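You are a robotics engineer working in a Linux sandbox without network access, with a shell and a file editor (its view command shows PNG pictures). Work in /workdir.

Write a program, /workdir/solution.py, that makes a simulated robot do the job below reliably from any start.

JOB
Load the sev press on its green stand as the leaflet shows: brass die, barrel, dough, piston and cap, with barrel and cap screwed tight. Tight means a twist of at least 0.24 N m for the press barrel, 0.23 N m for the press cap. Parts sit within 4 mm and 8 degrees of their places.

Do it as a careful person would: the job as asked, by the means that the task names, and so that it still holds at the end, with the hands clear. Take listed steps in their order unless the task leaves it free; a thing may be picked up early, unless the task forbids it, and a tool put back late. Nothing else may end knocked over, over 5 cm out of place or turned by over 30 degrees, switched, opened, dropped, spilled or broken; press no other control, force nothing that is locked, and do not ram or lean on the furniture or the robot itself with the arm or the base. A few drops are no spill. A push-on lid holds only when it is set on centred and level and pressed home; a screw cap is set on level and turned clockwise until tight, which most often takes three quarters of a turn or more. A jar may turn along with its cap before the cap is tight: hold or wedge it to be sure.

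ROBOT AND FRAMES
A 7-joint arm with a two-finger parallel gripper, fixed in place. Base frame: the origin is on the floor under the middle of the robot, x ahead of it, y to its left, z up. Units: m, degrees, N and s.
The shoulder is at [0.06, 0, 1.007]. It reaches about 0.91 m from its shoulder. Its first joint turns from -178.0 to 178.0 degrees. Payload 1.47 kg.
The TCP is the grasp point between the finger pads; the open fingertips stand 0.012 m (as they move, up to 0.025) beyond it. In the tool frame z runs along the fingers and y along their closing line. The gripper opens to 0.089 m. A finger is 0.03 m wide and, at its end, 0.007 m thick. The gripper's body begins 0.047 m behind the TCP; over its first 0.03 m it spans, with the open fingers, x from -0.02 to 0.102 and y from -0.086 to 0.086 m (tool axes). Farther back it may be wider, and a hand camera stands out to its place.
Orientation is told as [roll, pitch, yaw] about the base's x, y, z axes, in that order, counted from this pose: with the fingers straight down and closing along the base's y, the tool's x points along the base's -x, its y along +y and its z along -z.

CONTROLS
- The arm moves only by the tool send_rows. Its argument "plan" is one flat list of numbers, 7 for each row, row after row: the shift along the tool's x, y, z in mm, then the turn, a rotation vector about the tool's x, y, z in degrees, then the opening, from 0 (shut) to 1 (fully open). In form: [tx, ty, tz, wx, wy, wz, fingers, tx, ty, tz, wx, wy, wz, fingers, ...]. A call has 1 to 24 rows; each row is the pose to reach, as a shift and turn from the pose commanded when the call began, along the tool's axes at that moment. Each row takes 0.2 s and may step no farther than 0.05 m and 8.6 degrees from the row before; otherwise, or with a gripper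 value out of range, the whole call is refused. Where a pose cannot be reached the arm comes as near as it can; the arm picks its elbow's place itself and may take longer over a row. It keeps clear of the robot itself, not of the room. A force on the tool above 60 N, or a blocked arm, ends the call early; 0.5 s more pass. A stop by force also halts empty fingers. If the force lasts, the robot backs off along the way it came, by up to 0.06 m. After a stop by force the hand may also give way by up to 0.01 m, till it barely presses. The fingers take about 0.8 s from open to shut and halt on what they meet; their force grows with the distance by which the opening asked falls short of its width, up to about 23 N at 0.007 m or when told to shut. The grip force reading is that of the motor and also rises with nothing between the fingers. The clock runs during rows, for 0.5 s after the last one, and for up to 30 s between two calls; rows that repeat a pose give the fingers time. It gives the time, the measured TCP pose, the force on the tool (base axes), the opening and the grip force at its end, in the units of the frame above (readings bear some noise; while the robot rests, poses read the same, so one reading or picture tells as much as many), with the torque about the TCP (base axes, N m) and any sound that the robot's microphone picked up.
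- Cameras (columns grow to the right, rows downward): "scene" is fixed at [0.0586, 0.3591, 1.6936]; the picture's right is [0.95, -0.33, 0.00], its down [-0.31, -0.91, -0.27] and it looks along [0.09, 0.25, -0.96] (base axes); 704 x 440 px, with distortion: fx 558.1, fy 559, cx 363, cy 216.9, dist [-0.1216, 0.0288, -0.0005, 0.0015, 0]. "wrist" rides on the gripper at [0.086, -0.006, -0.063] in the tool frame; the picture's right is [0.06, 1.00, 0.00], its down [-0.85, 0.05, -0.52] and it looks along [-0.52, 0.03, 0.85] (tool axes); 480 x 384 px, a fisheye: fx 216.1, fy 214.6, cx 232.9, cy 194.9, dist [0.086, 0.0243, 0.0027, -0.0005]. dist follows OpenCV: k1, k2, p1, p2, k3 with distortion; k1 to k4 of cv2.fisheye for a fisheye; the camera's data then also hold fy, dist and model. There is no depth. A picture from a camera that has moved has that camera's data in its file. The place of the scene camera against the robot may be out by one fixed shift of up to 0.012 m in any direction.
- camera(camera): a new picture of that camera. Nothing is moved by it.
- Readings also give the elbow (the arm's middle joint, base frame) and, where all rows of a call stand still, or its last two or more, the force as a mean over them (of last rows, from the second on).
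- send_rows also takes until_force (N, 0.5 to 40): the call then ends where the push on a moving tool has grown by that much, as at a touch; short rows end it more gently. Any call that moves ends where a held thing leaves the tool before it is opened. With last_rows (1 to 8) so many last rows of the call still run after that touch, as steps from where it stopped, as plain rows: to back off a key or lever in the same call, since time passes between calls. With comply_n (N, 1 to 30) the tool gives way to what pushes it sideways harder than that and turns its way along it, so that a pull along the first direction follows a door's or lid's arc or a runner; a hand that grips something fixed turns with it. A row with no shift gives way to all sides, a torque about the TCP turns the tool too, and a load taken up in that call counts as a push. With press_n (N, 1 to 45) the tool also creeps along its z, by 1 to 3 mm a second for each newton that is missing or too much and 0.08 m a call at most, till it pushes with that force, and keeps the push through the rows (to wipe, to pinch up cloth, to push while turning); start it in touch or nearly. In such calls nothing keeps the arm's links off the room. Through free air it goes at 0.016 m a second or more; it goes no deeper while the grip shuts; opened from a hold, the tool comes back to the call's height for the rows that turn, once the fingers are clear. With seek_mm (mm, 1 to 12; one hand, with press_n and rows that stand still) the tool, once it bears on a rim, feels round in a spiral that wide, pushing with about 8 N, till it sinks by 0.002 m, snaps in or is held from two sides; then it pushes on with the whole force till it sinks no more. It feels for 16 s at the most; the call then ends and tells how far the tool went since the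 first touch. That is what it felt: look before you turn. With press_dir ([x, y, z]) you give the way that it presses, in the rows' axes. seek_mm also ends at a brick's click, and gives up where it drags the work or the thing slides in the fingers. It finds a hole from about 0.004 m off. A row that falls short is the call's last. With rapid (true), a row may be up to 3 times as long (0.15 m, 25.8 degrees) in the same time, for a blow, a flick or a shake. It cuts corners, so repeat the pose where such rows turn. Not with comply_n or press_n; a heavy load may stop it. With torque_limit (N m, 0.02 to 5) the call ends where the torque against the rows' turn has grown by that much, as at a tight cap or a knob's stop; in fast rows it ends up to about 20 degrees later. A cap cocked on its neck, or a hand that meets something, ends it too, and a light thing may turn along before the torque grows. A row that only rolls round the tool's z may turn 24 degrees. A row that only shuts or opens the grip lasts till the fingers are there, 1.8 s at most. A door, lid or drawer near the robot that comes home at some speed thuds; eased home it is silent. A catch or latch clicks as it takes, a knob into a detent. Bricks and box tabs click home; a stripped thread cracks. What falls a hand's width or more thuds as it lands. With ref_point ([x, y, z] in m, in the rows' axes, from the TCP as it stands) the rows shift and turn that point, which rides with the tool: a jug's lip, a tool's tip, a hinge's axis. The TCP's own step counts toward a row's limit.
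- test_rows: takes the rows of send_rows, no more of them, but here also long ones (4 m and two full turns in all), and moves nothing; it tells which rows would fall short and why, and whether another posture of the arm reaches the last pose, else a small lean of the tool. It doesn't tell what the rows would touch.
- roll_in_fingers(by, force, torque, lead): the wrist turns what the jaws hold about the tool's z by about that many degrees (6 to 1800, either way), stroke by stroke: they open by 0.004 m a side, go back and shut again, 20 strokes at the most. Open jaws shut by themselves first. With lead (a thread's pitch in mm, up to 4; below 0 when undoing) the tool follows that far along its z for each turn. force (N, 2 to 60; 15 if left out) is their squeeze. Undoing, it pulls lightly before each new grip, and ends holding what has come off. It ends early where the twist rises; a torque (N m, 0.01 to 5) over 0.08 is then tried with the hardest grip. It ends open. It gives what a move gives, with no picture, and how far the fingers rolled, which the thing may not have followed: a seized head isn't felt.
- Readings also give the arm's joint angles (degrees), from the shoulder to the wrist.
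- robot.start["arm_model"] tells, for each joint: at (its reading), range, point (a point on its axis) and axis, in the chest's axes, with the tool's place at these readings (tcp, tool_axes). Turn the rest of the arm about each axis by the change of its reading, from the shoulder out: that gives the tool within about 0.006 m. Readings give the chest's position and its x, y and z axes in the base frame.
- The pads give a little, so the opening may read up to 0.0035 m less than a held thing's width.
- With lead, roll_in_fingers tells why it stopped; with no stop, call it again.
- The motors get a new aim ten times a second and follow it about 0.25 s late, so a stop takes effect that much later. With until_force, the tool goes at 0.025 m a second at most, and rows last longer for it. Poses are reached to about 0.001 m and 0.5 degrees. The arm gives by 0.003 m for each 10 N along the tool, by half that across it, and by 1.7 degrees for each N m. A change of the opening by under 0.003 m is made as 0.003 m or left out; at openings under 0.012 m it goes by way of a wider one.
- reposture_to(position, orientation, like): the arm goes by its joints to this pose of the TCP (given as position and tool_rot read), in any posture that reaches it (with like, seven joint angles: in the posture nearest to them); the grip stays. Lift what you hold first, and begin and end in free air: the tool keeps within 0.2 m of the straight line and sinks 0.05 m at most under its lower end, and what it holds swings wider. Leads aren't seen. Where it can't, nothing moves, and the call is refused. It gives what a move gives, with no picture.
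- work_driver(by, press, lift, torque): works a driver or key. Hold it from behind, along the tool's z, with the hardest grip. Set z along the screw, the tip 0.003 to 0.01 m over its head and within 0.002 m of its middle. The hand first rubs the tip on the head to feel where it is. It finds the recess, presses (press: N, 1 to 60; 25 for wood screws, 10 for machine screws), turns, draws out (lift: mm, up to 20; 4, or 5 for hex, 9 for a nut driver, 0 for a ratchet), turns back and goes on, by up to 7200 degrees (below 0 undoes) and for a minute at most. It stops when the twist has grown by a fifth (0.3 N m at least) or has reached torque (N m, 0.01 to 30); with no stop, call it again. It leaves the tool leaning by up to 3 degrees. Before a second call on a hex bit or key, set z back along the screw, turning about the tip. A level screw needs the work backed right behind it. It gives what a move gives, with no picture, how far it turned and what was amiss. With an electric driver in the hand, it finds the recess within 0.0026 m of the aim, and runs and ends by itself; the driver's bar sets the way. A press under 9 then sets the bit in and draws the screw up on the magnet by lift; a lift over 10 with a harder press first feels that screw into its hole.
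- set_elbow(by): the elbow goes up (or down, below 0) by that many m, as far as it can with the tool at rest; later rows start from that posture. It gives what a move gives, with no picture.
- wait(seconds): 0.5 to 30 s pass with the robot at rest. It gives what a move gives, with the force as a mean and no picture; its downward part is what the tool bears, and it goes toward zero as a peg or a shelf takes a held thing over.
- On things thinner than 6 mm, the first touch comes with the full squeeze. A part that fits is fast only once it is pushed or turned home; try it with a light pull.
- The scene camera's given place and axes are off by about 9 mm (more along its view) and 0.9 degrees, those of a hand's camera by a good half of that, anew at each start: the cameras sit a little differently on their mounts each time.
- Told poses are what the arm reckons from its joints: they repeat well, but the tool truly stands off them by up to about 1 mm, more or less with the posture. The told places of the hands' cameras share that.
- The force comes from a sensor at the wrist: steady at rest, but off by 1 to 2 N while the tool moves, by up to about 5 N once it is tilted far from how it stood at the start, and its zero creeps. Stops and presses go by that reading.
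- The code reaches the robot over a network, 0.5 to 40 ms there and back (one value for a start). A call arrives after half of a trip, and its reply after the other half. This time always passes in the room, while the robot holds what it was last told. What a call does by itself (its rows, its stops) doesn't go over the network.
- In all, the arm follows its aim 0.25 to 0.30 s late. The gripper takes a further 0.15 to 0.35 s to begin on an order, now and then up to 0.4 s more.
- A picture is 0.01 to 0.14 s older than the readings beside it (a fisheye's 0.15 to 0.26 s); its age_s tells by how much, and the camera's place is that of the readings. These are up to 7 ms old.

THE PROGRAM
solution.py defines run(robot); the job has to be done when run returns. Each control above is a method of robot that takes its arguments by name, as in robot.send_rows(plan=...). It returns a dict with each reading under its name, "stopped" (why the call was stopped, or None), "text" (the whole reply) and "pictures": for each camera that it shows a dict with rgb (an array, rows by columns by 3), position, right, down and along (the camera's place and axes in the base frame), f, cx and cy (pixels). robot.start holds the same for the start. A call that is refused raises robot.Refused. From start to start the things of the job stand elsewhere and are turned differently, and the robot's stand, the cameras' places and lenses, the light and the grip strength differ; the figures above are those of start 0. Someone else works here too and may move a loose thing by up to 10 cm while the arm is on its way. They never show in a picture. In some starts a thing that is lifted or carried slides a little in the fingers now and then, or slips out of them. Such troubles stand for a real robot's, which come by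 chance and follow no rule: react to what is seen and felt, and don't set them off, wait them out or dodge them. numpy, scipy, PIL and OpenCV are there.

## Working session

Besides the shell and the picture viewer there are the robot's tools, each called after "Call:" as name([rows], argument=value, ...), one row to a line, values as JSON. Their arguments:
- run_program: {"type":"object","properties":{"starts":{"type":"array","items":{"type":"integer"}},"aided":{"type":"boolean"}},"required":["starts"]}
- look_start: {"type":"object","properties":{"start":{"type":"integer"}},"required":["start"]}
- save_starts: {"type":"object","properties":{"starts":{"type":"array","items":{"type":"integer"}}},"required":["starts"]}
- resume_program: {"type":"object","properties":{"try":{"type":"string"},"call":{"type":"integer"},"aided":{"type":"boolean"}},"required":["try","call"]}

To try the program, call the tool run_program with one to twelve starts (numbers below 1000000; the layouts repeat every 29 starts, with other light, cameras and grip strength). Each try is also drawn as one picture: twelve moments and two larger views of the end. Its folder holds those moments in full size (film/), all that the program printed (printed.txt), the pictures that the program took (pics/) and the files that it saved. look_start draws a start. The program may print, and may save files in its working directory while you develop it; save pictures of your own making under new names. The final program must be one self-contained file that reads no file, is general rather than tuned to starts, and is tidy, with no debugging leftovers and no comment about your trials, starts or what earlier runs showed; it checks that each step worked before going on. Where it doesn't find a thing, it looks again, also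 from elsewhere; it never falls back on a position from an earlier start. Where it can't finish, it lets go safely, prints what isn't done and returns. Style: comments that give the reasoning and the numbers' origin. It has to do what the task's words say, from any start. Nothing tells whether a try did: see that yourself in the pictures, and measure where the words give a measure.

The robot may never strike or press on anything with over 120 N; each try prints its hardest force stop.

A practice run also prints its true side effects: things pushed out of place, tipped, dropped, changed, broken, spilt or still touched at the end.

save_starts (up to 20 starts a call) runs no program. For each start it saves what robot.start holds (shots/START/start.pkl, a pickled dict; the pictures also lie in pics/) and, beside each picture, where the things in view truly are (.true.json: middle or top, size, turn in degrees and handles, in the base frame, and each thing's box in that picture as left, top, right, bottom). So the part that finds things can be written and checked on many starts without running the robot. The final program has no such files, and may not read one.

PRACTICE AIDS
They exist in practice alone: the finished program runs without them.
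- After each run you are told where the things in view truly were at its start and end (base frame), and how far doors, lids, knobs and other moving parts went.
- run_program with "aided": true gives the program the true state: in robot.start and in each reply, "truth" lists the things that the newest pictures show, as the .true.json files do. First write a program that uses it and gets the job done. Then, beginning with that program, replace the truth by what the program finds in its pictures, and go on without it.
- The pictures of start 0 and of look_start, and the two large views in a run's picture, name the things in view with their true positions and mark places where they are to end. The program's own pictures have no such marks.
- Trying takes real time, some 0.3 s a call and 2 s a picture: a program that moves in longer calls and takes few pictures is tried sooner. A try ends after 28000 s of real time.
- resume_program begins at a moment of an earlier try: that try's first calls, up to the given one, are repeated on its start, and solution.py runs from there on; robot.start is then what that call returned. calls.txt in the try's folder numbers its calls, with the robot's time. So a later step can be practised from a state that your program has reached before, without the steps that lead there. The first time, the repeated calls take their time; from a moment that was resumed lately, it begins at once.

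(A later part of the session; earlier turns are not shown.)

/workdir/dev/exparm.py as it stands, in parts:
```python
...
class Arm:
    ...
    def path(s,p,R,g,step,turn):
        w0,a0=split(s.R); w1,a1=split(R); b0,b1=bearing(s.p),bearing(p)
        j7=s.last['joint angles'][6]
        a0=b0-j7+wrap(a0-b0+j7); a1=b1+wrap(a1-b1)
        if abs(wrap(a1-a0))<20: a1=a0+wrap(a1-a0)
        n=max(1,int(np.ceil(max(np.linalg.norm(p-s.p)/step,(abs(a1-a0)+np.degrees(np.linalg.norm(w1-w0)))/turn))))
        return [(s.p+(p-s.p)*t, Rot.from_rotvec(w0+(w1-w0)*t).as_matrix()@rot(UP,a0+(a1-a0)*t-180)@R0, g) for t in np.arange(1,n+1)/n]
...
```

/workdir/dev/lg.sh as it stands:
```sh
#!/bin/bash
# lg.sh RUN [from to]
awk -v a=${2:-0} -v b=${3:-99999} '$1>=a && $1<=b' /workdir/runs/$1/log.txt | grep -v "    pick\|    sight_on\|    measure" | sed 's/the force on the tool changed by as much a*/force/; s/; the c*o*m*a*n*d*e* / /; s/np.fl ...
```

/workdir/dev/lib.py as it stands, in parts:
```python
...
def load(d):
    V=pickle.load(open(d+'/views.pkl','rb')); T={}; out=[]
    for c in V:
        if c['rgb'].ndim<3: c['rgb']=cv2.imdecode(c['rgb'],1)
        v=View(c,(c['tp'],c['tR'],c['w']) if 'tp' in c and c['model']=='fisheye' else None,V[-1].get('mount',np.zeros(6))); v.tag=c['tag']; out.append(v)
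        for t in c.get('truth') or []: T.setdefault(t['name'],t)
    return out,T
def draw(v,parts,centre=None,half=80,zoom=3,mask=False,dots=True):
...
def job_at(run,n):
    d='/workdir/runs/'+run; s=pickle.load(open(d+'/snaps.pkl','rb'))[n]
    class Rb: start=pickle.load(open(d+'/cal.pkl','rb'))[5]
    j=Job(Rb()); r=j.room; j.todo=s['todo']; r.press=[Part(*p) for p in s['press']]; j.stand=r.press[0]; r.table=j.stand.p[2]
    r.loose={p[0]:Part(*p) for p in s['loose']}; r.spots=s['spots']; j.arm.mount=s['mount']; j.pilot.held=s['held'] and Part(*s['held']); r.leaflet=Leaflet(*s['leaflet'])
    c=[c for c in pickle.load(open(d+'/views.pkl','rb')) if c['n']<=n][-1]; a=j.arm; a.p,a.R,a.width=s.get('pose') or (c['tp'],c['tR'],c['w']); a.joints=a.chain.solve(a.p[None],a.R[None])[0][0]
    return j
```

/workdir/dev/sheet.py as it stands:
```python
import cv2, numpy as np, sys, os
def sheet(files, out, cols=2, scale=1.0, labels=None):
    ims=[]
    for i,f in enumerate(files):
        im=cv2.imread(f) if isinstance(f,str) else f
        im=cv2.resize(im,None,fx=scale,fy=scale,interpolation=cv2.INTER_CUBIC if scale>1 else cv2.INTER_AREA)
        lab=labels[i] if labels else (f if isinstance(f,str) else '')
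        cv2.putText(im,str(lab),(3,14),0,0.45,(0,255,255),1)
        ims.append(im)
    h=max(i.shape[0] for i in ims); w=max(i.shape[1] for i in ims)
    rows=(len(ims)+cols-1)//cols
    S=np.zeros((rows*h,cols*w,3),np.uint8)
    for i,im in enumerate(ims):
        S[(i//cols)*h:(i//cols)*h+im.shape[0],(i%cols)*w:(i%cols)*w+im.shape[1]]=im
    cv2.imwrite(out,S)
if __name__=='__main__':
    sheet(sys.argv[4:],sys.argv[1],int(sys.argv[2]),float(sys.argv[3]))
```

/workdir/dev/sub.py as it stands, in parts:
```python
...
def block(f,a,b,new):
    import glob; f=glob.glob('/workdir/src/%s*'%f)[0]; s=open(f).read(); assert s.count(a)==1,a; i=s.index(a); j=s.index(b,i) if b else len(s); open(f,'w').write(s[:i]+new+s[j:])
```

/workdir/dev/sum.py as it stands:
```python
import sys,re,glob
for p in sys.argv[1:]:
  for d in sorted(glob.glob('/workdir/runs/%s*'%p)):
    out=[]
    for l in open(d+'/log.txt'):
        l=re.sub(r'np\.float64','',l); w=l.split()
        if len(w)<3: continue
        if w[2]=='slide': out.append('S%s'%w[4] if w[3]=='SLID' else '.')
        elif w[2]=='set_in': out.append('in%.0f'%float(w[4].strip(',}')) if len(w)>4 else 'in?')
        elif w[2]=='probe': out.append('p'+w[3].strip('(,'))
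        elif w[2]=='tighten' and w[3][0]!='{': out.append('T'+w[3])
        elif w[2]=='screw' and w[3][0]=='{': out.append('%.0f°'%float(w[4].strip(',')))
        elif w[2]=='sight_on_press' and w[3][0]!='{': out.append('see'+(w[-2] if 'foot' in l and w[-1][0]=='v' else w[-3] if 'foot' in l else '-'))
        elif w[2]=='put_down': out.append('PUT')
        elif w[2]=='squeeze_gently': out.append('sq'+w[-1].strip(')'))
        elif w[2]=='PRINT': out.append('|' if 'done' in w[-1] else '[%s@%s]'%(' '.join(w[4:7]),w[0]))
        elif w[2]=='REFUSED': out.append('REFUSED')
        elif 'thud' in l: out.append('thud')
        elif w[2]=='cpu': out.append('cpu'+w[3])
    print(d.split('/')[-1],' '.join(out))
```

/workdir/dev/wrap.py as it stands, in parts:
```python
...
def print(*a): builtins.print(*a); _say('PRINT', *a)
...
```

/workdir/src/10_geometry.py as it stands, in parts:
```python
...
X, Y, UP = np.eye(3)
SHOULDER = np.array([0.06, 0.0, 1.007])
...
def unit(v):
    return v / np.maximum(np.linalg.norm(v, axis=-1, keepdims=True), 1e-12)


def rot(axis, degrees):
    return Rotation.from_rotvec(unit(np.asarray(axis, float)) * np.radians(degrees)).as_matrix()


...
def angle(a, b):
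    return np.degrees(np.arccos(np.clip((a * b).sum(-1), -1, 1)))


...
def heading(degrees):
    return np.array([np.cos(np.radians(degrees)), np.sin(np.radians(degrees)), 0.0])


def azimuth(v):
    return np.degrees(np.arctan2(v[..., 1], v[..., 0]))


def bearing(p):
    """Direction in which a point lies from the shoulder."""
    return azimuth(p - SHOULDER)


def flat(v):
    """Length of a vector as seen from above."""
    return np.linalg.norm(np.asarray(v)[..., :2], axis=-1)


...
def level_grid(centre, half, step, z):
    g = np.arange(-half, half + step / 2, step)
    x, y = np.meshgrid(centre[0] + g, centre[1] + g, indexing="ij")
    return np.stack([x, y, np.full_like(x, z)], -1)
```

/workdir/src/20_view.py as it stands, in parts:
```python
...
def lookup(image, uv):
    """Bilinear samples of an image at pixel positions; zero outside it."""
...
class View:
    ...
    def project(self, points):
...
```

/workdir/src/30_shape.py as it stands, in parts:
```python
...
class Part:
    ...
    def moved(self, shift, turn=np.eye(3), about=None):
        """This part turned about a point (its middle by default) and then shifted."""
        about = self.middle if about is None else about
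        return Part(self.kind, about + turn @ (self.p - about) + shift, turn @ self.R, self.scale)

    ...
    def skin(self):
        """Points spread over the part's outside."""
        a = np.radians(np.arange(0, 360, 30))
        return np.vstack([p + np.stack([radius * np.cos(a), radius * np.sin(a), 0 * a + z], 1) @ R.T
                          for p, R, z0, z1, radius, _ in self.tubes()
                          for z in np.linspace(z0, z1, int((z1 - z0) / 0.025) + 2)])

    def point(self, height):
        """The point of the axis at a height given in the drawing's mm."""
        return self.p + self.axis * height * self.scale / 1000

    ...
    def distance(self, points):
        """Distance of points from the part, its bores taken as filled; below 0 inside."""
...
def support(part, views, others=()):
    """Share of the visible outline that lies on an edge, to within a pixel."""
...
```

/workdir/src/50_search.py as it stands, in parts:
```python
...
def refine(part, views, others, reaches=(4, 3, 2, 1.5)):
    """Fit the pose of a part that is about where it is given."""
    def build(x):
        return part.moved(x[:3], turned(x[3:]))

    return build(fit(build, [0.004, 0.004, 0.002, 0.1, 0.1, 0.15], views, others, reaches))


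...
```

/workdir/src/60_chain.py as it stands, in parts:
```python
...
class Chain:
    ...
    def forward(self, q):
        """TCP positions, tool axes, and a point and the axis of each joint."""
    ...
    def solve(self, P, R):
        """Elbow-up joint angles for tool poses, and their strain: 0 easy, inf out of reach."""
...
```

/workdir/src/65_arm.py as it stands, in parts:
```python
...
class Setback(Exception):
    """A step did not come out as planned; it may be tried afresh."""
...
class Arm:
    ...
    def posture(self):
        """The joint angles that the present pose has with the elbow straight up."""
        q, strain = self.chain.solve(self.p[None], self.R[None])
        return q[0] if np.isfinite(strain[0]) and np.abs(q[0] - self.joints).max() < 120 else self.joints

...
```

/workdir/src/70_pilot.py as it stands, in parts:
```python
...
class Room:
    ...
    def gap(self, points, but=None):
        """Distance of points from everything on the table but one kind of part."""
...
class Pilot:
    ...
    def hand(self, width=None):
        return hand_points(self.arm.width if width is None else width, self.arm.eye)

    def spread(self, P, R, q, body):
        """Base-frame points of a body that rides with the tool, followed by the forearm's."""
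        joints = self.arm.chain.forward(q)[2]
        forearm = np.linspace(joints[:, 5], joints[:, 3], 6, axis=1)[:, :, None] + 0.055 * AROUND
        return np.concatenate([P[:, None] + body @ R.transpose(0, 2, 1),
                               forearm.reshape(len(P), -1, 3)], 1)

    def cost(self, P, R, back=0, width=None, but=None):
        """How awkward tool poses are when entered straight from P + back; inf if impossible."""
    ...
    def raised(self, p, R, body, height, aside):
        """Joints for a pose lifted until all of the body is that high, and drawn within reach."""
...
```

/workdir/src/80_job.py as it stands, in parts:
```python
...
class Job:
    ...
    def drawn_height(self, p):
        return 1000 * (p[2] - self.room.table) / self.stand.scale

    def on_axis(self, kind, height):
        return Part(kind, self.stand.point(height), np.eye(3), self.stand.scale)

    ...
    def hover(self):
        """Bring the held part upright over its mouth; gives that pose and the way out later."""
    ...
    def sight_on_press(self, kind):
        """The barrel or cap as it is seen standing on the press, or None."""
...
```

```bash
cd /workdir && python dev/sum.py 029 && dev/lg.sh 029_start12 60 140 | tail -50
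```

```text
029_start12 p82.2 . in84 p73.9 | . [no clear way@103] [no clear way@103] [no clear way@103] [no clear way@103] [no clear way@103] [at the barrel:@103] cpu24
029_start18 p81.9 . in83 p74.0 | . . in80 in76 see- [it was not@214] [it was not@301] [it was not@392] [it was not@485] [it was not@585] [at the barrel:@585] cpu214
029_start28 p80.6 . in84 p73.9 | S2.5 . in80 see75.0 p173.8 . in82 see81.7 p180.6 T0.64 796° p173.9 | sq3.6 . in130 p139.9 | . in160 p170.3 | . . in171 see169.4 T0.43 [the arm fell@419] see163.4 T0.39 2° see163.3 | cpu45
029_start30 p81.7 . in84 p73.8 | . in81 see79.7 p179.2 T1.04 654° p174.0 | sq3.9 . in127 p138.3 | . in159 p170.8 | . in168 see168.3 T0.62 629° see163.1 | cpu28
029_start32 p80.7 . in84 p73.6 | . in83 see81.9 p181.5 T0.56 850° p174.5 | sq2.9 S5.2 . in122 p139.8 | thud [it slipped out@252] pNone . in160 p171.3 | . . S1.6 . in171 see171.3 T0.46 827° see163.3 | cpu43
029_start33 p82.5 . in84 p73.9 | . . in82 in74 see80.9 p181.2 T0.53 862° p174.0 | sq2.6 . in127 p140.0 | . in160 p169.8 | [it slipped out@285] [no clear way@286] [no clear way@287] [no clear way@288] [no clear way@289] [no clear way@290] [at the cap:@290] cpu49
029_start35 p81.3 [it slipped out@60] S2.2 . in85 p73.9 | . in80 see79.8 p179.4 T0.37 689° p174.0 | sq5.2 . in130 p138.9 | . in162 p170.2 | . in169 see168.0 T0.4 644° see162.8 | cpu42
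029_start37 p80.7 . in87 p73.9 | . [no clear way@103] PUT . in82 see81.5 p181.1 T0.44 861° p174.0 | sq2.5 . in127 p139.4 | [the fingers missed@276] . in159 p170.5 | . in170 see169.5 T0.41 835° see163.3 | cpu42
029_start38 p80.6 . in87 p73.7 | [no clear way@96] PUT . in82 see79.8 p180.5 T0.57 792° p174.0 | sq3.2 S2.0 . in128 p138.7 | . in160 p170.1 | . in170 see169.3 T0.39 770° see162.3 | cpu34
029_start39 p82.0 . in85 p73.8 | . in82 see79.9 p180.9 T0.45 824° p173.9 | sq3.7 . in130 p139.2 | . in161 p170.6 | . in169 see170.7 T0.4 803° see163.5 | cpu29
 61 98 slide same die [0.319 0.622 0.863] tilt 1 err [-0.1 -0.2 0.4]/1 w 0.0513 27.4 v14 0.57 
 67 107 set_in {'foot': 83.618, 'along': 0, 'across': 0}
 74 118 stop row 11: force [0.3192, 0.6218, 0.8527] F [0.1, 0.1, 0.2] Tz 0.01 w 0.0 22.5 
 75 120 stop row 4: force [0.3192, 0.6219, 0.8527] F [0.1, 0.0, 0.2] Tz 0.02 w 0.0 22.6 
 77 124 probe (73.9, 67.5) 
 77 124 PRINT die: done
 84 133 locate barrel [0.192 0.442 0.78 ] tilt 90 err [ 0.5 -0.5 -0. ]/90 sup 0.85 v16 
 84 133 choose_grip cost 0.31 slant 90 lean 0 cam 1.00 open 0.064 
 95 154 pick w 0.0516 27.6 v18 0.72 0.72 
 99 162 slide same barrel [0.319 0.622 0.911] tilt 0 err [-0.2 -0.3 0.5]/180 w 0.0516 27.3 v19 0.69 
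101 168 stop row 20: force [0.3237, 0.6174, 0.8791] F [-0.8, 0.0, 0.3] Tz -0.08 w 0.0516 27.2 
102 170 stop row 4: force [0.3236, 0.6175, 0.879] F [-1.0, 0.3, 1.0] Tz -0.07 w 0.0516 28.4 
103 172 PRINT barrel: no clear way was found
103 172 PRINT barrel: no clear way was found
103 172 PRINT barrel: no clear way was found
103 172 PRINT barrel: no clear way was found
103 172 PRINT barrel: no clear way was found
103 172 PRINT Stopped at the barrel: no clear way was found. Not done: barrel, dough, piston, cap.
106 179 cpu 24 pics 21
```

```bash
cd /workdir && cat > dev/t40.py <<'E'
from lib import *
j=job_at('029_start12',103)
print('stand',j.stand.p,'table',j.room.table,'spots',len(j.room.spots))
for s in j.room.spots[:60]: print(s, round(float(flat(s-SHOULDER)),3), round(float(bearing(s))))
h=j.pilot.held; print(h.p,h.axis,h.middle)
E
python dev/t40.py
```

```text
stand [0.3192 0.6216 0.7534] table 0.7534023138254146 spots 61
[0.1592 0.8216 0.7534] 0.828 83
[0.1592 0.8416 0.7534] 0.847 83
[0.1792 0.8416 0.7534] 0.85 82
[0.1792 0.8216 0.7534] 0.83 82
[0.1392 0.8016 0.7534] 0.806 84
[0.1392 0.8216 0.7534] 0.825 84
[0.1392 0.8416 0.7534] 0.845 85
[0.1192 0.7816 0.7534] 0.784 86
[0.1992 0.8416 0.7534] 0.853 81
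[0.1992 0.8216 0.7534] 0.833 80
[0.1592 0.8016 0.7534] 0.808 83
[0.0992 0.7616 0.7534] 0.763 87
[0.1192 0.8016 0.7534] 0.804 86
[0.2192 0.8216 0.7534] 0.837 79
[0.1792 0.8016 0.7534] 0.81 82
[0.1192 0.7616 0.7534] 0.764 86
[0.1392 0.7816 0.7534] 0.786 84
[0.0992 0.7816 0.7534] 0.783 87
[0.1392 0.8616 0.7534] 0.865 85
[0.1592 0.8616 0.7534] 0.867 83
[0.1792 0.8616 0.7534] 0.87 82
[0.1992 0.8616 0.7534] 0.873 81
[0.1192 0.8216 0.7534] 0.824 86
[0.0792 0.7616 0.7534] 0.762 89
[0.1192 0.8416 0.7534] 0.844 86
[0.1192 0.8616 0.7534] 0.864 86
[0.2192 0.8416 0.7534] 0.857 79
[0.1992 0.8016 0.7534] 0.814 80
[0.1592 0.7816 0.7534] 0.788 83
[0.0992 0.7416 0.7534] 0.743 87
[0.1192 0.7416 0.7534] 0.744 85
[0.2192 0.8016 0.7534] 0.817 79
[0.0992 0.8016 0.7534] 0.803 87
[0.2392 0.8016 0.7534] 0.821 77
[0.2192 0.8616 0.7534] 0.876 80
[0.0792 0.7816 0.7534] 0.782 89
[0.1392 0.7616 0.7534] 0.766 84
[0.2392 0.8216 0.7534] 0.841 78
[0.1792 0.7816 0.7534] 0.791 81
[0.0592 0.7616 0.7534] 0.762 90
[0.1192 0.8816 0.7534] 0.884 86
[0.1392 0.8816 0.7534] 0.885 85
[0.1592 0.8816 0.7534] 0.887 84
[0.1792 0.8816 0.7534] 0.89 82
[0.1992 0.8816 0.7534] 0.893 81
[0.0992 0.8216 0.7534] 0.823 87
[0.2192 0.8816 0.7534] 0.896 80
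[0.0792 0.7416 0.7534] 0.742 89
[0.0992 0.8816 0.7534] 0.882 87
[0.2392 0.8416 0.7534] 0.86 78
[0.0992 0.8416 0.7534] 0.843 87
[0.0992 0.8616 0.7534] 0.863 87
[0.1192 0.7216 0.7534] 0.724 85
[0.0992 0.7216 0.7534] 0.723 87
[0.1992 0.7816 0.7534] 0.794 80
[0.2592 0.8016 0.7534] 0.826 76
[0.1392 0.7416 0.7534] 0.746 84
[0.1592 0.7616 0.7534] 0.768 83
[0.2592 0.7816 0.7534] 0.807 76
[0.0592 0.7816 0.7534] 0.782 90
[0.0497 0.     0.0061] [-1.     -0.      0.0017] [-0.0002  0.      0.0062]
```

```bash
cd /workdir && cat > dev/t41.py <<'E'
from lib import *
ims=[]
for run in sys.argv[1:]:
    V,T=load('runs/'+run); sn=pickle.load(open('runs/'+run+'/snaps.pkl','rb')); j=job_at(run,min(sn)); room=j.room
    views=[v for v in V if v.hand is not None][:9]
    step, centre = 0.004, room.press[0].p
    grid = level_grid(centre, 0.32, step, room.table)
    rough, seen, col = 0, 1e-6, 0
    for view in views:
        uv = view.project(grid)
        weight = lookup(view.clear, uv) * unit(view.p - grid)[..., 2] ** 8
        rough = rough + weight * lookup(cv2.dilate(np.hypot(*view.slope).max(2), None), uv)
        seen = seen + weight; col=col+weight[...,None]*lookup(view.rgb,uv)
    im=(col/seen[...,None]).astype(np.uint8)[...,::-1].copy()
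    im=cv2.resize(im,None,fx=3,fy=3)
    r=flat(grid-SHOULDER); e=cv2.resize(np.uint8((np.abs(r-0.68)<0.002)|(np.abs(r-0.35)<0.002)),None,fx=3,fy=3); im[e>0]=(255,0,0)
    for s in room.spots:
        i,k=((s-grid[0,0])[:2]/step*3).astype(int); cv2.circle(im,(k,i),2,(0,0,255),-1)
    ims.append(im[::-1,::-1])
rows=[np.hstack(ims[i:i+3]) for i in range(0,len(ims),3)]
cv2.imwrite('pics/a.png',np.vstack(rows))
E
python dev/t41.py 029_start12 029_start18 029_start28 029_start30 029_start33 029_start38
```

```text
(no output)
```

View /workdir/pics/a.png

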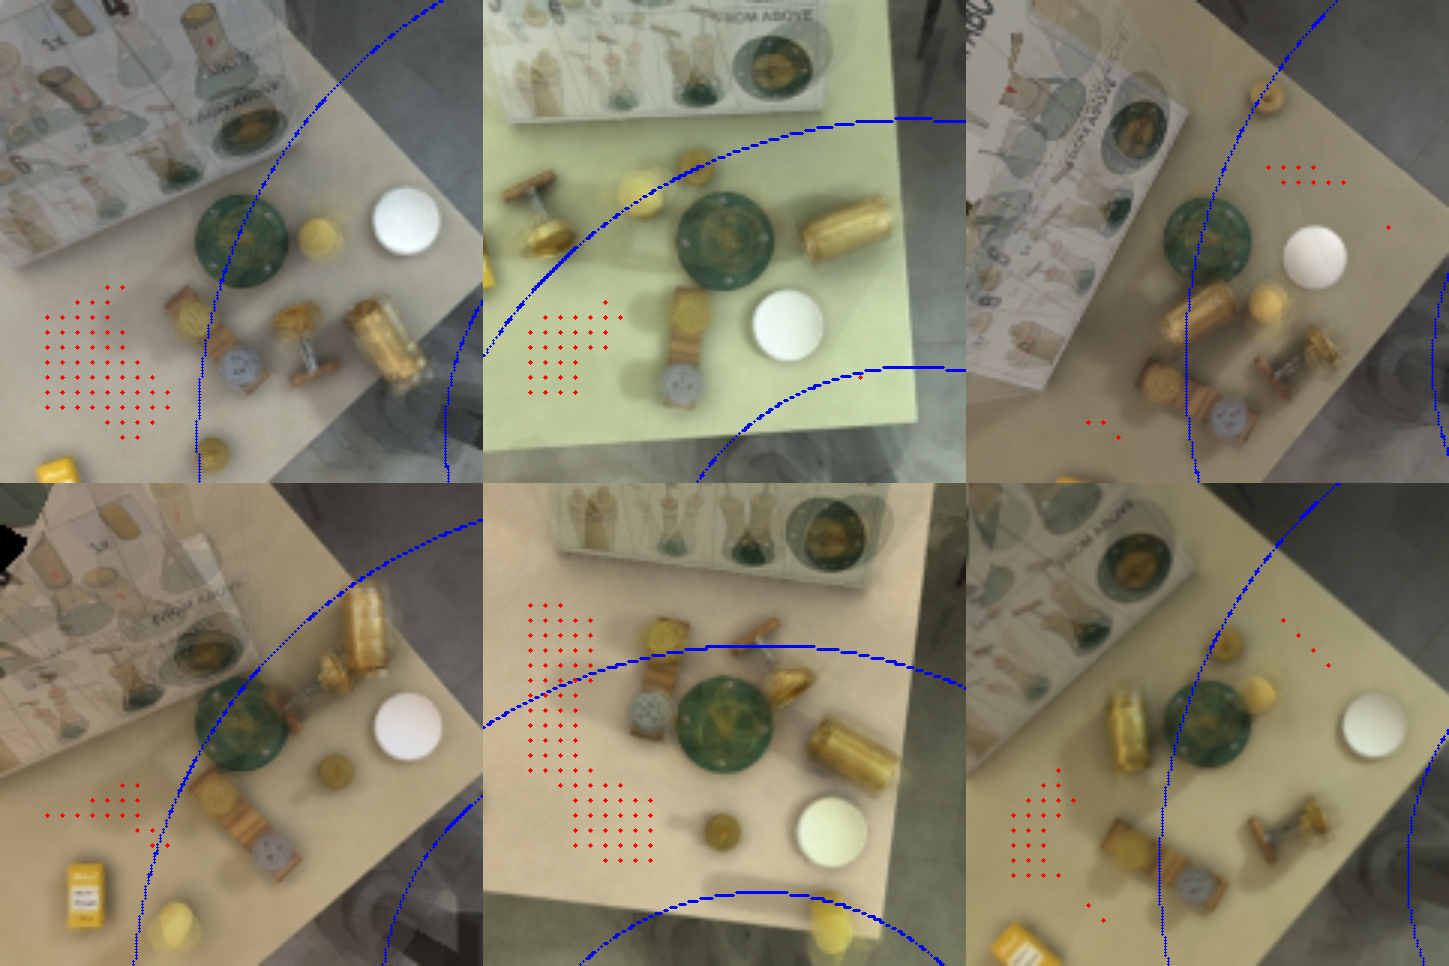

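```bash
cd /workdir && dev/lg.sh 029_start18 80 135 | tail -30; grep sight_on runs/029_start18/log.txt | head -3; cat > dev/t42.py <<'E'
from lib import *
run='029_start18'
V,T=load('runs/'+run); sn=pickle.load(open('runs/'+run+'/snaps.pkl','rb')); n=[k for k in sn if sn[k]['at']=='screwed_on'][0]; j=job_at(run,n); room=j.room
views=[V[21],V[22]]
raw=pickle.load(open('runs/'+run+'/views.pkl','rb'))
print([t for t in raw[21]['truth'] if 'barrel' in t['name']], j.stand.p, j.stand.scale)
ims=[]
for h in (81.5,73.7):
    g=j.on_axis('barrel',h); p=refine(g,views,room.press,(6,4,3,2,1.5)); print(h,support(g,views,room.press),[support(p,[v],room.press) for v in views],j.drawn_height(p.p),angle(p.axis,UP),p.middle)
    ims.append(np.hstack([draw(v,[p]+room.press,zoom=3,half=90) for v in views]+[draw(views[0],[p],zoom=3,half=90,dots=False)]))
cv2.imwrite('pics/a.png',np.vstack(ims))
E
python dev/t42.py
```

```text
 82 130 locate barrel [0.591 0.099 0.764] tilt 90 err [ 0.1 -0.8 -0.9]/90 sup 0.95 v16 
 82 130 choose_grip cost 0.19 slant 90 lean 0 cam 1.00 open 0.067 
 91 145 pick w 0.0549 27.4 v18 0.74 0.74 
 95 152 slide same barrel [0.578 0.253 0.901] tilt 0 err [ 0.8 -0.7 1.5]/180 w 0.0549 28.0 v19 0.72 
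 98 159 stop row 18: force [0.5744, 0.2588, 0.8701] F [0.4, 0.0, 0.3] Tz -0.05 w 0.0549 28.1 
 99 160 stop row 4: force [0.5744, 0.2588, 0.87] F [0.5, 0.2, 0.6] Tz -0.04 w 0.0549 27.4 
107 176 slide same barrel [0.577 0.254 0.901] tilt 0 err [-0.7 0.5 -1.4]/0 w 0.0549 28.0 v20 0.77 
110 183 stop row 13: force [0.5801, 0.248, 0.8736] F [-0.2, -0.1, 0.1] Tz -0.06 w 0.0542 27.3 
111 184 stop row 4: force [0.5801, 0.248, 0.8736] F [-0.3, -0.1, 0.3] Tz -0.07 w 0.0542 27.5 
113 189 set_in {'foot': 80.048, 'along': 0, 'across': 0}
113 189 set_in {'foot': 75.961, 'along': 0, 'across': 0}
120 201 sight_on_press None v22 
135 213 take_stock steel die [0.393 0.31 0.759] 1; dough [0.628 0.358 0.77 ] 1; piston [0.675 0.289 0.753] 1; cap [0.613 0.495 0.753] 106 spots 38 (7s
120  201     sight_on_press {'share': 0.363}
120  201 sight_on_press None v22 
[{'name': 'press barrel', 'centre': [0.578, 0.252, 0.874], 'size': [0.055, 0.055, 0.106], 'yaw': -61.0, 'tilt': 17, 'foot_top_z': [0.814, 0.933]}] [0.5775 0.2533 0.7367] 1.0576934658153054
81.5 0.29061087615722814 [np.float64(0.3338041998275824), np.float64(0.34518586750985586)] 83.68356973645093 1.0036997890140844 [0.5791 0.2513 0.8778]
73.7 0.2914210596415882 [np.float64(0.3021561584319619), np.float64(0.41412856132254255)] 71.86929238867498 0.34517009720986835 [0.5793 0.2535 0.8653]
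```

View /workdir/pics/a.png

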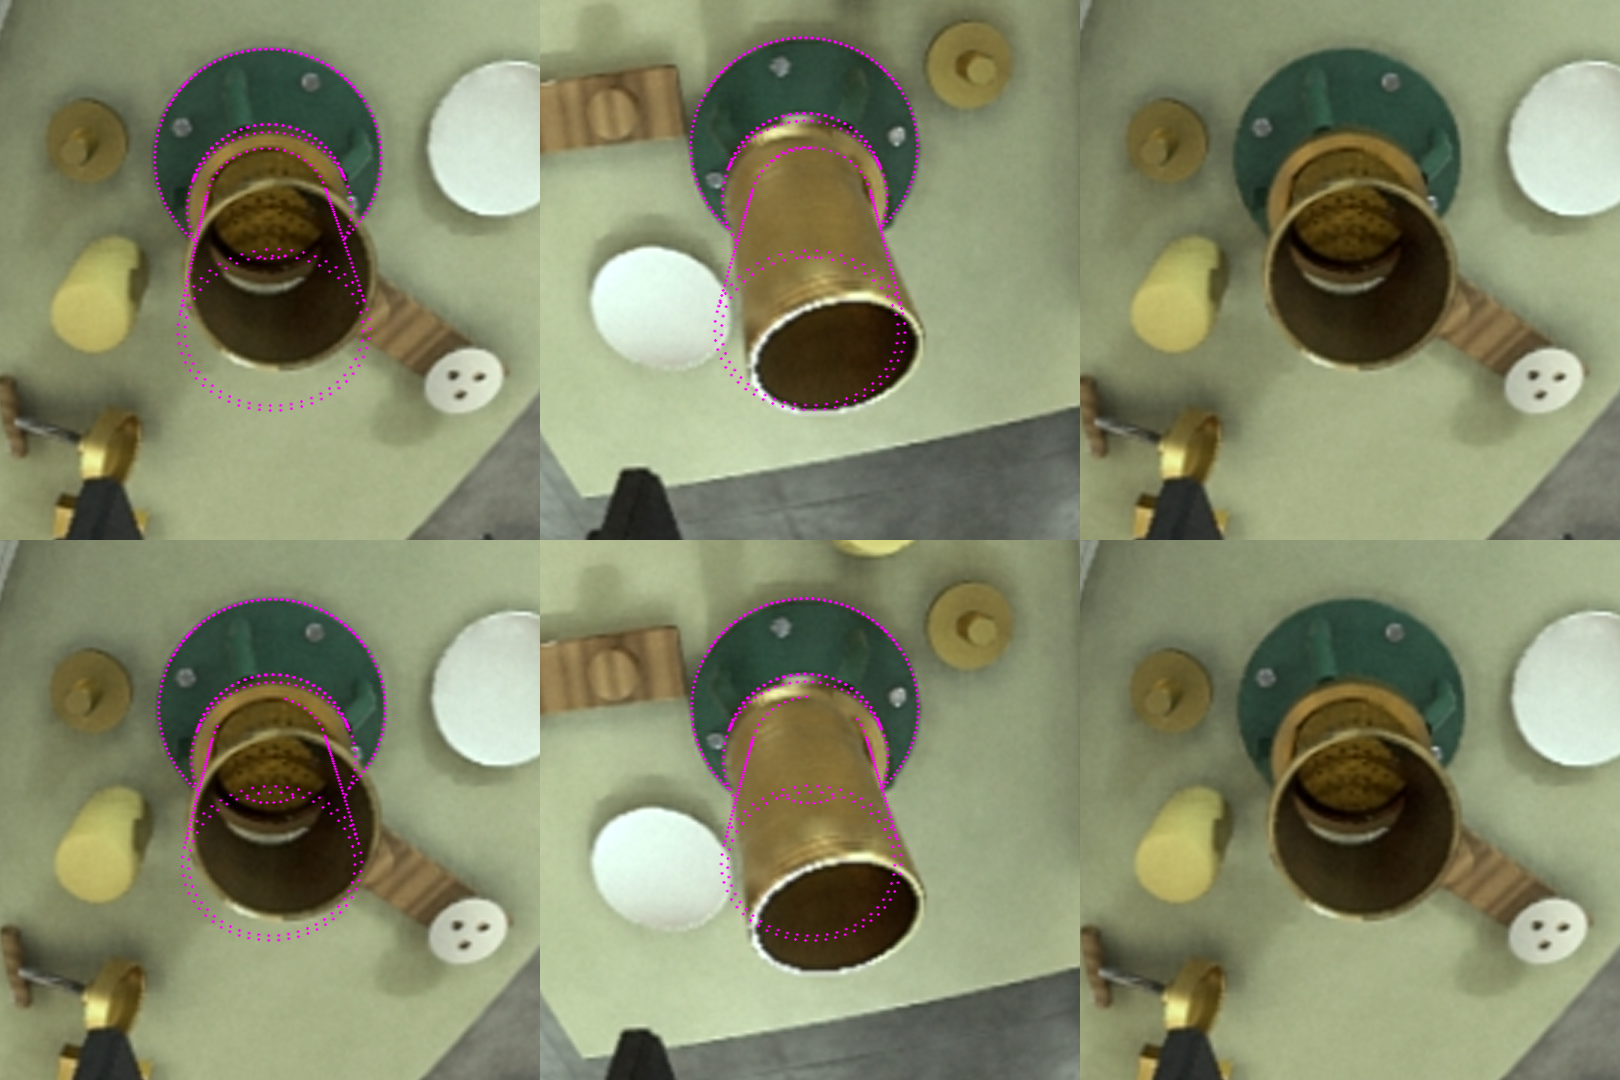

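```bash
cd /workdir && ls runs/029_start18 runs/029_start18/film; sed -n 105,122p runs/029_start18/calls.txt | cut -c1-260; cat > dev/t43.py <<'E'
from lib import *
run='029_start18'
raw=pickle.load(open('runs/'+run+'/views.pkl','rb'))
for i in (19,20,21,22,23): 
    c=raw[i]; print(i,c['n'],c['tp'],c['tR'][:,2],c['tR'][:,0],[t for t in c['truth'] if 'barrel' in t['name'] or 'brass' in t['name']])
E
python dev/t43.py
```

```text
runs/029_start18:
cal.pkl
calls.txt
film
film.png
log.txt
pics
printed.txt
snaps.pkl
solution.py
views.pkl

runs/029_start18/film:
00_0s.png
01_22s.png
02_73s.png
03_99s.png
04_139s.png
05_179s.png
06_258s.png
07_324s.png
08_462s.png
09_571s.png
10_756s.png
11_827s.png
105 175.5 s send_rows
106 176.5 s send_rows
107 176.5 s camera
108 178.2 s send_rows
109 179.3 s send_rows
110 182.6 s send_rows
111 183.9 s send_rows
112 185.6 s send_rows
113 189.0 s send_rows
114 190.8 s send_rows
115 191.0 s test_rows
116 196.3 s send_rows
117 196.3 s camera
118 196.4 s test_rows
119 201.2 s send_rows
120 201.2 s camera
121 201.3 s test_rows
122 204.0 s send_rows
19 95 [0.5746 0.2585 0.9009] [ 0.5225 -0.8526 -0.    ] [0. 0. 1.] [{'name': 'brass sev die', 'centre': [0.577, 0.254, 0.813], 'size': [0.054, 0.054, 0.004], 'yaw': -3.0, 'tilt': 0, 'foot_top_z': [0.811, 0.816]}, {'name': 'press barrel', 'centre': [0.577, 0.254, 0.899], 'size': [0.055, 0.055, 0.106], 'yaw': 121.0, 'tilt': 180, 'foot_top_z': [0.846, 0.953]}]
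20 107 [0.5798 0.248  0.9002] [-0.4163  0.9092  0.    ] [-0.  0. -1.] [{'name': 'brass sev die', 'centre': [0.577, 0.254, 0.813], 'size': [0.054, 0.054, 0.004], 'yaw': -3.0, 'tilt': 0, 'foot_top_z': [0.811, 0.816]}, {'name': 'press barrel', 'centre': [0.578, 0.253, 0.902], 'size': [0.055, 0.055, 0.106], 'yaw': -65.0, 'tilt': 0, 'foot_top_z': [0.849, 0.955]}]
21 117 [0.5621 0.2507 1.    ] [-0.0087  0.0001 -1.    ] [ 0.5906 -0.8069 -0.0052] [{'name': 'brass sev die', 'centre': [0.577, 0.254, 0.813], 'size': [0.054, 0.054, 0.004], 'yaw': -3.0, 'tilt': 0, 'foot_top_z': [0.811, 0.816]}, {'name': 'press barrel', 'centre': [0.578, 0.252, 0.874], 'size': [0.055, 0.055, 0.106], 'yaw': -61.0, 'tilt': 17, 'foot_top_z': [0.814, 0.933]}]
22 120 [0.5919 0.2452 0.9994] [-0.0001 -0.0017 -1.    ] [ 0.0698  0.9976 -0.0017] [{'name': 'brass sev die', 'centre': [0.577, 0.254, 0.813], 'size': [0.054, 0.054, 0.004], 'yaw': -3.0, 'tilt': 0, 'foot_top_z': [0.811, 0.816]}, {'name': 'press barrel', 'centre': [0.578, 0.252, 0.874], 'size': [0.055, 0.055, 0.106], 'yaw': -61.0, 'tilt': 17, 'foot_top_z': [0.814, 0.933]}]
23 123 [0.4595 0.1065 1.0457] [ 0.1612  0.0774 -0.9839] [0.8828 0.4344 0.1788] [{'name': 'brass sev die', 'centre': [0.577, 0.254, 0.813], 'size': [0.054, 0.054, 0.004], 'yaw': -3.0, 'tilt': 0, 'foot_top_z': [0.811, 0.816]}, {'name': 'press barrel', 'centre': [0.578, 0.252, 0.874], 'size': [0.055, 0.055, 0.106], 'yaw': -61.0, 'tilt': 17, 'foot_top_z': [0.814, 0.933]}]
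```

```bash
cd /workdir && cat > dev/t42.py <<'E'
from lib import *
run='029_start18'
V,T=load('runs/'+run); sn=pickle.load(open('runs/'+run+'/snaps.pkl','rb')); n=[k for k in sn if sn[k]['at']=='screwed_on'][0]; j=job_at(run,n); room=j.room
views=[V[21],V[22]]
t0=time.time()
g=j.on_axis('barrel',81.5)
for t in (8,16,24):
  for h in (0,50):
    out=[]
    for a in range(0,360,30):
        p=refine(g.moved(0,rot(heading(a),t),g.point(h)),views,room.press,(8,5,3,2,1.5)); out.append('%.2f/%2.0f'%(support(p,views,room.press),angle(p.axis,UP)))
    print(t,h,*out)
print(time.time()-t0)
E
python dev/t42.py
```

```text
8 0 0.49/11 0.54/12 0.45/ 6 0.33/ 6 0.26/ 7 0.28/ 8 0.32/ 9 0.28/ 9 0.25/10 0.33/10 0.36/ 8 0.31/10
8 50 0.47/ 9 0.46/14 0.42/10 0.43/ 9 0.35/ 8 0.33/ 5 0.35/ 6 0.31/ 6 0.29/10 0.36/ 9 0.29/10 0.40/10
16 0 0.36/15 0.43/16 0.31/15 0.25/15 0.25/16 0.28/17 0.27/15 0.25/16 0.28/20 0.28/21 0.30/17 0.34/17
16 50 0.66/19 0.58/19 0.43/16 0.34/14 0.29/15 0.30/15 0.28/14 0.24/17 0.28/14 0.26/15 0.29/14 0.37/16
24 0 0.34/24 0.32/23 0.30/22 0.26/24 0.28/21 0.21/22 0.23/22 0.22/22 0.23/19 0.29/23 0.28/29 0.28/24
24 50 0.57/23 0.63/19 0.38/20 0.31/23 0.26/26 0.30/24 0.24/27 0.21/24 0.24/21 0.21/22 0.27/22 0.29/24
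1.2993535995483398
```

```bash
cd /workdir && dev/lg.sh 029_start33 270 290; dev/lg.sh 029_start38 80 125; cat > dev/t39.py <<'E'
from lib import *
import lib
def dbg(j,p,R):
    pl=j.pilot; arm=j.arm; chain=arm.chain
    body = np.vstack([pl.hand()] + ([pl.held.skin()] if pl.held else []))
    start, goal = arm.posture(), chain.solve(p[None], R[None])[0][0]; print('start',start.round(),'goal',goal.round(), arm.p-j.stand.p, arm.R[:,2], p-j.stand.p,R[:,2])
    for height in (0,0.11,0.16,0.22,0.27,0.33):
      for aside in (0,0.05):
        stops = [pl.raised(*pose, body, height, aside) for pose in ((arm.p, arm.R), (p, R)) if height]; stops = [start, *stops, goal]
        q = np.vstack([np.linspace(a, b, int(np.abs(b - a).max() / 2) + 2) for a, b in zip(stops, stops[1:])])
        P, axes = chain.forward(q)[:2]; pts = pl.spread(P, axes, q, body)
        g=j.room.gap(pts).min(1); l=j.room.leaflet.distance(pts).min(1); z=pts[...,2].min(1)-j.room.table
        print(height,aside,'gap',(1000*g[np.linspace(0,len(g)-1,16).astype(int)]).round(),'min',round(1000*g.min()),'leaf',round(1000*l.min()),'z',(1000*z[np.linspace(0,len(g)-1,6).astype(int)]).round())
def tr(P,R,cost,back=0):
    print('finite',np.isfinite(cost).sum(),len(cost)); i=cost.argmin(); dbg(j,(P+back)[i],R[i]); raise Setback('x')
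if __name__=='__main__':
    sn=pickle.load(open('runs/029_start33/snaps.pkl','rb')); n=max(sn); print(n,sn[n]['at'])
    j=job_at('029_start33',n); j.pilot.travel=tr
    try: j.sight_on_press('cap')
    except Setback: pass
    sn=pickle.load(open('runs/029_start38/snaps.pkl','rb')); print([(k,sn[k]['at']) for k in sn][:6]); n=[k for k in sn if sn[k]['at']=='set_in'][1]
    j=job_at('029_start38',n); j.pilot.travel=tr
    try: j.hover()
    except Setback: pass
E
python dev/t39.py
```

```text
273 491 locate cap [ 0.716 -0.014 0.765] tilt 110 err [-0. -0. 0.]/106 sup 0.58 v34 
273 491 choose_grip cost 0.56 slant 110 lean 0 cam -0.94 open 0.023 
283 513 pick w 0.0099 28.2 v36 0.68 0.64 
285 515 stop row 5: the held thing left the tool [0.7254, -0.0126, 0.9097] F [-0.6, -0.2, -0.3] Tz -0.02 w 0.0 21.6 
285 515 PRINT cap: it slipped out of the fingers
286 517 PRINT cap: no clear way was found
287 523 PRINT cap: no clear way was found
288 529 PRINT cap: no clear way was found
289 534 PRINT cap: no clear way was found
290 540 PRINT cap: no clear way was found
290 540 PRINT Stopped at the cap: no clear way was found. Not done: cap.
 85 132 locate barrel [0.242 0.715 0.761] tilt 90 err [-0.1 0.3 -0.2]/90 sup 0.85 v16 
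 85 132 choose_grip cost 5.10 slant 120 lean 30 cam -0.87 open 0.061 
 96 154 pick w 0.0487 22.8 v18 0.72 0.72 
 96 154 PRINT barrel: no clear way was found
101 172 stop row 17: force [0.3624, 0.4734, 0.773] F [0.0, 0.1, -2.4] Tz 0.02 w 0.0487 22.8 
102 173 stop row 4: force [0.3619, 0.4726, 0.7728] F [-0.1, 0.2, -1.9] Tz 0.04 w 0.0487 23.2 
104 178 put_down 
111 187 locate barrel [0.355 0.474 0.76 ] tilt 90 err [ 0.6 -0.2 -1.1]/90 sup 0.83 v20 
111 187 choose_grip cost 0.51 slant 90 lean 0 cam 1.00 open 0.061 
124 206 pick w 0.0484 22.5 v22 0.77 0.78 
290 screwed_on
finite 166 180
start [ -1.  43.   0.  65.   0.  72. 144.] goal [  5.  27.   0.  59.  -0.  94. 140.] [ 0.0913 -0.0618  0.1641] [ 0.0102  0.0006 -0.9999] [0.0178 0.0022 0.3502] [ 0.  0. -1.]
0 0 gap [17. 17.  6. -1. -1.  1.  1. -3. -4. -5.  4.  4. 19. 30. 30. 30.] min -5 leaf 122 z [152. 184. 216. 263. 294. 338.]
0 0.05 gap [17. 17.  6. -1. -1.  1.  1. -3. -4. -5.  4.  4. 19. 30. 30. 30.] min -5 leaf 122 z [152. 184. 216. 263. 294. 338.]
0.11 0 gap [17. 17. 17.  6. -1. -1.  1. -3. -4. -5.  4. 19. 30. 30. 30. 30.] min -5 leaf 122 z [152. 168. 216. 263. 309. 338.]
0.11 0.05 gap [17. 20. 21. 25. 28. 30. 30.  8. -2.  4. -4.  4. 19. 30. 30. 30.] min -4 leaf 99 z [152. 152. 152. 233. 295. 338.]
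0.16 0 gap [17. 13. 13.  3. -2.  1. -5. -6. -5.  1. 17. 30. 30. 30. 30. 30.] min -6 leaf 122 z [152. 177. 227. 276. 323. 338.]
0.16 0.05 gap [17. 19. 19. 22. 24. 30. 30.  8.  1.  4. -3.  7. 21. 30. 30. 30.] min -5 leaf 103 z [152. 157. 160. 238. 297. 338.]
0.22 0 gap [17. 10.  0.  1. -3.  0.  5.  5. -1. -4.  5. 20. 30. 30. 30. 30.] min -4 leaf 122 z [152. 186. 220. 266. 310. 338.]
0.22 0.05 gap [17. 11.  2.  1.  9. 14. 21. 21. 16.  3.  1. 12. 30. 30. 30. 30.] min 1 leaf 122 z [152. 181. 220. 261. 314. 338.]
0.27 0 gap [17.  8. -3. -4. -4. 10. 13. 10. 11. 11. 18. 29. 30. 30. 30. 30.] min -4 leaf 122 z [152. 191. 244. 270. 316. 338.]
0.27 0.05 gap [17.  7. -3. -2.  2. 19. 29. 29. 30. 30. 18. 29. 30. 30. 30. 30.] min -3 leaf 122 z [152. 191. 244. 270. 317. 338.]
0.33 0 gap [17.  8. -3.  3. 10. 12. 16. 22. 30. 30. 30. 30. 30. 30. 30. 30.] min -5 leaf 122 z [152. 217. 280. 330. 336. 338.]
0.33 0.05 gap [17.  4. -2. -3. 15. 17. 18. 24. 30. 30. 30. 30. 30. 30. 30. 30.] min -3 leaf 122 z [152. 202. 267. 330. 335. 338.]
[(41, 'pick'), (59, 'set_in'), (79, 'pick'), (96, 'set_in'), (105, 'pick'), (124, 'set_in')]
finite 0 36
start [ 84.  62.   0.  52. -33.  62. -88.] goal [  96.   71.    0.   77. -108.  114.  -36.] [-0.0215  0.0978  0.0721] [ 0.4916  0.0621 -0.8686] [-0.0118 -0.0015  0.1415] [0.861  0.1078 0.497 ]
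0 0 gap [ 22.   4. -12. -16. -17. -15. -17. -19. -17. -14. -15. -19. -16. -15. -18. -17.] min -19 leaf 76 z [ 37.   1. -26. -30. -19. -41.]
0 0.05 gap [ 22.   4. -12. -16. -17. -15. -17. -19. -17. -14. -15. -19. -16. -15. -18. -17.] min -19 leaf 76 z [ 37.   1. -26. -30. -19. -41.]
0.11 0 gap [ 22.  30.  30.  29.  17.  22.  26.  13.  23.  30.  30.  30.  30.  28.  -5. -17.] min -17 leaf 76 z [ 37.  94.  84. 112. 110. -41.]
0.11 0.05 gap [ 22.  30.  30.  30.  18.  21.  30.  19.  22.  30.  30.  30.  30.  28.  -5. -17.] min -17 leaf 76 z [ 37.  96.  84. 111. 110. -41.]
0.16 0 gap [ 22.  30.  30.  30.  30.  30.  30.  30.  30.  30.  30.  30.  30.  30.   2. -17.] min -17 leaf 76 z [ 37. 148. 136. 164. 147. -41.]
0.16 0.05 gap [ 22.  30.  30.  30.  30.  30.  30.  30.  30.  30.  30.  30.  30.  30.   2. -17.] min -17 leaf 76 z [ 37. 147. 139. 168. 134. -41.]
0.22 0 gap [ 22.  30.  30.  30.  30.  30.  30.  30.  30.  30.  30.  30.  30.  30.   7. -17.] min -17 leaf 76 z [ 37. 212. 203. 233. 179. -41.]
0.22 0.05 gap [ 22.  30.  30.  30.  30.  30.  30.  30.  30.  30.  30.  30.  30.  30.   7. -17.] min -17 leaf 76 z [ 37. 212. 202. 232. 179. -41.]
0.27 0 gap [ 22.  30.  30.  30.  30.  30.  30.  30.  30.  30.  30.  30.  30.  30.  20. -17.] min -17 leaf 76 z [ 37. 265. 257. 286. 211. -41.]
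0.27 0.05 gap [ 22.  30.  30.  30.  30.  30.  30.  30.  30.  30.  30.  30.  30.  30.  20. -17.] min -17 leaf 76 z [ 37. 266. 256. 283. 211. -41.]
0.33 0 gap [ 22.  30.  30.  30.  30.  30.  30.  30.  30.  30.  30.  30.  30.  30.  26. -17.] min -17 leaf 76 z [ 37. 330. 320. 347. 250. -41.]
0.33 0.05 gap [ 22.  30.  30.  30.  30.  30.  30.  30.  30.  30.  30.  30.  30.  30.  26. -17.] min -17 leaf 76 z [ 37. 328. 322. 349. 250. -41.]
```

```bash
cd /workdir && rm -rf bak/src3 && cp -r src bak/src3 && cat dev/sub.py && python - <<'E'
import sys; sys.path.insert(0,'dev'); from sub import *
block('70','    def raised(self','            P, axes = chain.forward(q)[:2]\n','''    def raised(self, p, R, body, height, aside):
        """Joints for a pose lifted until all of the body is that high, and drawn within reach."""
        lift = max(self.room.table + height - (p + body @ R.T)[:, 2].min(), 0)
        if aside and flat(away := p - 0.05 * R[:, 2] - self.room.press[0].p) > 0.03:
            p = p + aside * heading(azimuth(away))
        pulls = np.arange(-0.1, 0.2, 0.02)
        P = p + lift * UP - pulls[:, None] * heading(bearing(p))
        q, strain = self.arm.chain.solve(P, np.tile(R, (len(P), 1, 1)))
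        return q[np.argmin(strain + 25 * np.abs(pulls))]

    def sketches(self, p, R, body):
        """Lists of joint angles that lead to a pose, lowest and plainest first."""
        arm = self.arm
        start, goal = arm.posture(), arm.chain.solve(p[None], R[None])[0][0]
        yield start, goal
        for height, aside in itertools.product((0.11, 0.16, 0.22, 0.27, 0.33),
                                               (0, 0.05) if self.room.press else (0,)):
            up, over = (self.raised(*pose, body, height, aside) for pose in ((arm.p, arm.R), (p, R)))
            yield start, up, over, goal
        # Behind the press, at full stretch, the arm can only rise once it has swung sideways.
        swings = np.outer((0, 8, -8, 15, -15), np.eye(7)[0])
        for first, last in itertools.product(swings, swings):
            yield start, start + first, up + first, over + last, goal + last, goal

    def routes(self, p, R):
        """Clear ways to a pose. Blending joint angles keeps them within reach."""
        body = np.vstack([self.hand()] + ([self.held.skin()] if self.held else []))
        for flare, stops in ((flare, stops) for flare in (0.1, 0.01) for stops in self.sketches(p, R, body)):
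            q = np.vstack([np.linspace(a, b, int(np.abs(b - a).max() / 2) + 2)
                           for a, b in zip(stops, stops[1:])])
''')
E
sed -n 68,125p src/70_pilot.py
```

```text
def sub(f,a,b):
    import glob
    f=glob.glob('/workdir/src/%s*'%f)[0] if '/' not in f else f
    s=open(f).read(); assert s.count(a)==1,(f,a,s.count(a)); open(f,'w').write(s.replace(a,b))
def block(f,a,b,new):
    import glob; f=glob.glob('/workdir/src/%s*'%f)[0]; s=open(f).read(); assert s.count(a)==1,a; i=s.index(a); j=s.index(b,i) if b else len(s); open(f,'w').write(s[:i]+new+s[j:])
            q, strain = self.arm.chain.solve(at, R[live])
            points = self.spread(at, R[live], q, body)
            floor = np.full(points.shape[1], CLUTTER - 0.004)
            floor[:len(body)][body[:, 2] > -0.015] = -0.0045  # fingers may go down to the table
            gap = np.minimum(self.room.gap(points, but), points[..., 2] - self.room.table - floor)
            total[live] = np.maximum(total[live], strain + crowding(gap.min(1)))
        return total

    def raised(self, p, R, body, height, aside):
        """Joints for a pose lifted until all of the body is that high, and drawn within reach."""
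        lift = max(self.room.table + height - (p + body @ R.T)[:, 2].min(), 0)
        if aside and flat(away := p - 0.05 * R[:, 2] - self.room.press[0].p) > 0.03:
            p = p + aside * heading(azimuth(away))
        pulls = np.arange(-0.1, 0.2, 0.02)
        P = p + lift * UP - pulls[:, None] * heading(bearing(p))
        q, strain = self.arm.chain.solve(P, np.tile(R, (len(P), 1, 1)))
        return q[np.argmin(strain + 25 * np.abs(pulls))]

    def sketches(self, p, R, body):
        """Lists of joint angles that lead to a pose, lowest and plainest first."""
        arm = self.arm
        start, goal = arm.posture(), arm.chain.solve(p[None], R[None])[0][0]
        yield start, goal
        for height, aside in itertools.product((0.11, 0.16, 0.22, 0.27, 0.33),
                                               (0, 0.05) if self.room.press else (0,)):
            up, over = (self.raised(*pose, body, height, aside) for pose in ((arm.p, arm.R), (p, R)))
            yield start, up, over, goal
        # Behind the press, at full stretch, the arm can only rise once it has swung sideways.
        swings = np.outer((0, 8, -8, 15, -15), np.eye(7)[0])
        for first, last in itertools.product(swings, swings):
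            yield start, start + first, up + first, over + last, goal + last, goal

    def routes(self, p, R):
        """Clear ways to a pose. Blending joint angles keeps them within reach."""
        body = np.vstack([self.hand()] + ([self.held.skin()] if self.held else []))
        for flare, stops in ((flare, stops) for flare in (0.1, 0.01) for stops in self.sketches(p, R, body)):
            q = np.vstack([np.linspace(a, b, int(np.abs(b - a).max() / 2) + 2)
                           for a, b in zip(stops, stops[1:])])
            P, axes = chain.forward(q)[:2]
            points = self.spread(P, axes, q, body)
            gone = np.r_[0, np.linalg.norm(np.diff(points, axis=0), axis=2).max(1).cumsum()]
            after, before = (flare * way + 0.1 * np.maximum(way - 0.25, 0) for way in (gone, gone[-1] - gone))

            def roomy(gap, need):  # the ends may be tight, but the way has to open out from there
                funnel = np.minimum(gap[0] + after, gap[-1] + before)
                return (gap >= np.minimum(funnel - 0.004, need)).all()

            if (roomy(points[..., 2].min(1) - self.room.table, LOOSE)
                    and roomy(self.room.gap(points).min(1), 0.02)):
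                yield self.paced(q, P, axes, p, R)

    def paced(self, q, P, axes, p, R):
        """Rows along a finely sampled way, ending at rest exactly at its goal."""
        shifts = np.linalg.norm(np.diff(P, axis=0), axis=1) / (0.02 if self.held else 0.03)
        turns = np.degrees(np.linalg.norm(rotvec(axes[1:] @ axes[:-1].transpose(0, 2, 1)), axis=1))
        rows = np.r_[0, np.maximum(np.maximum(shifts, turns / (TURN_STEP - 0.5)), 1e-6).cumsum()]
        count = int(rows[-1]) + 1
        share = np.minimum(np.arange(1, count + 3) / count, 1)
```

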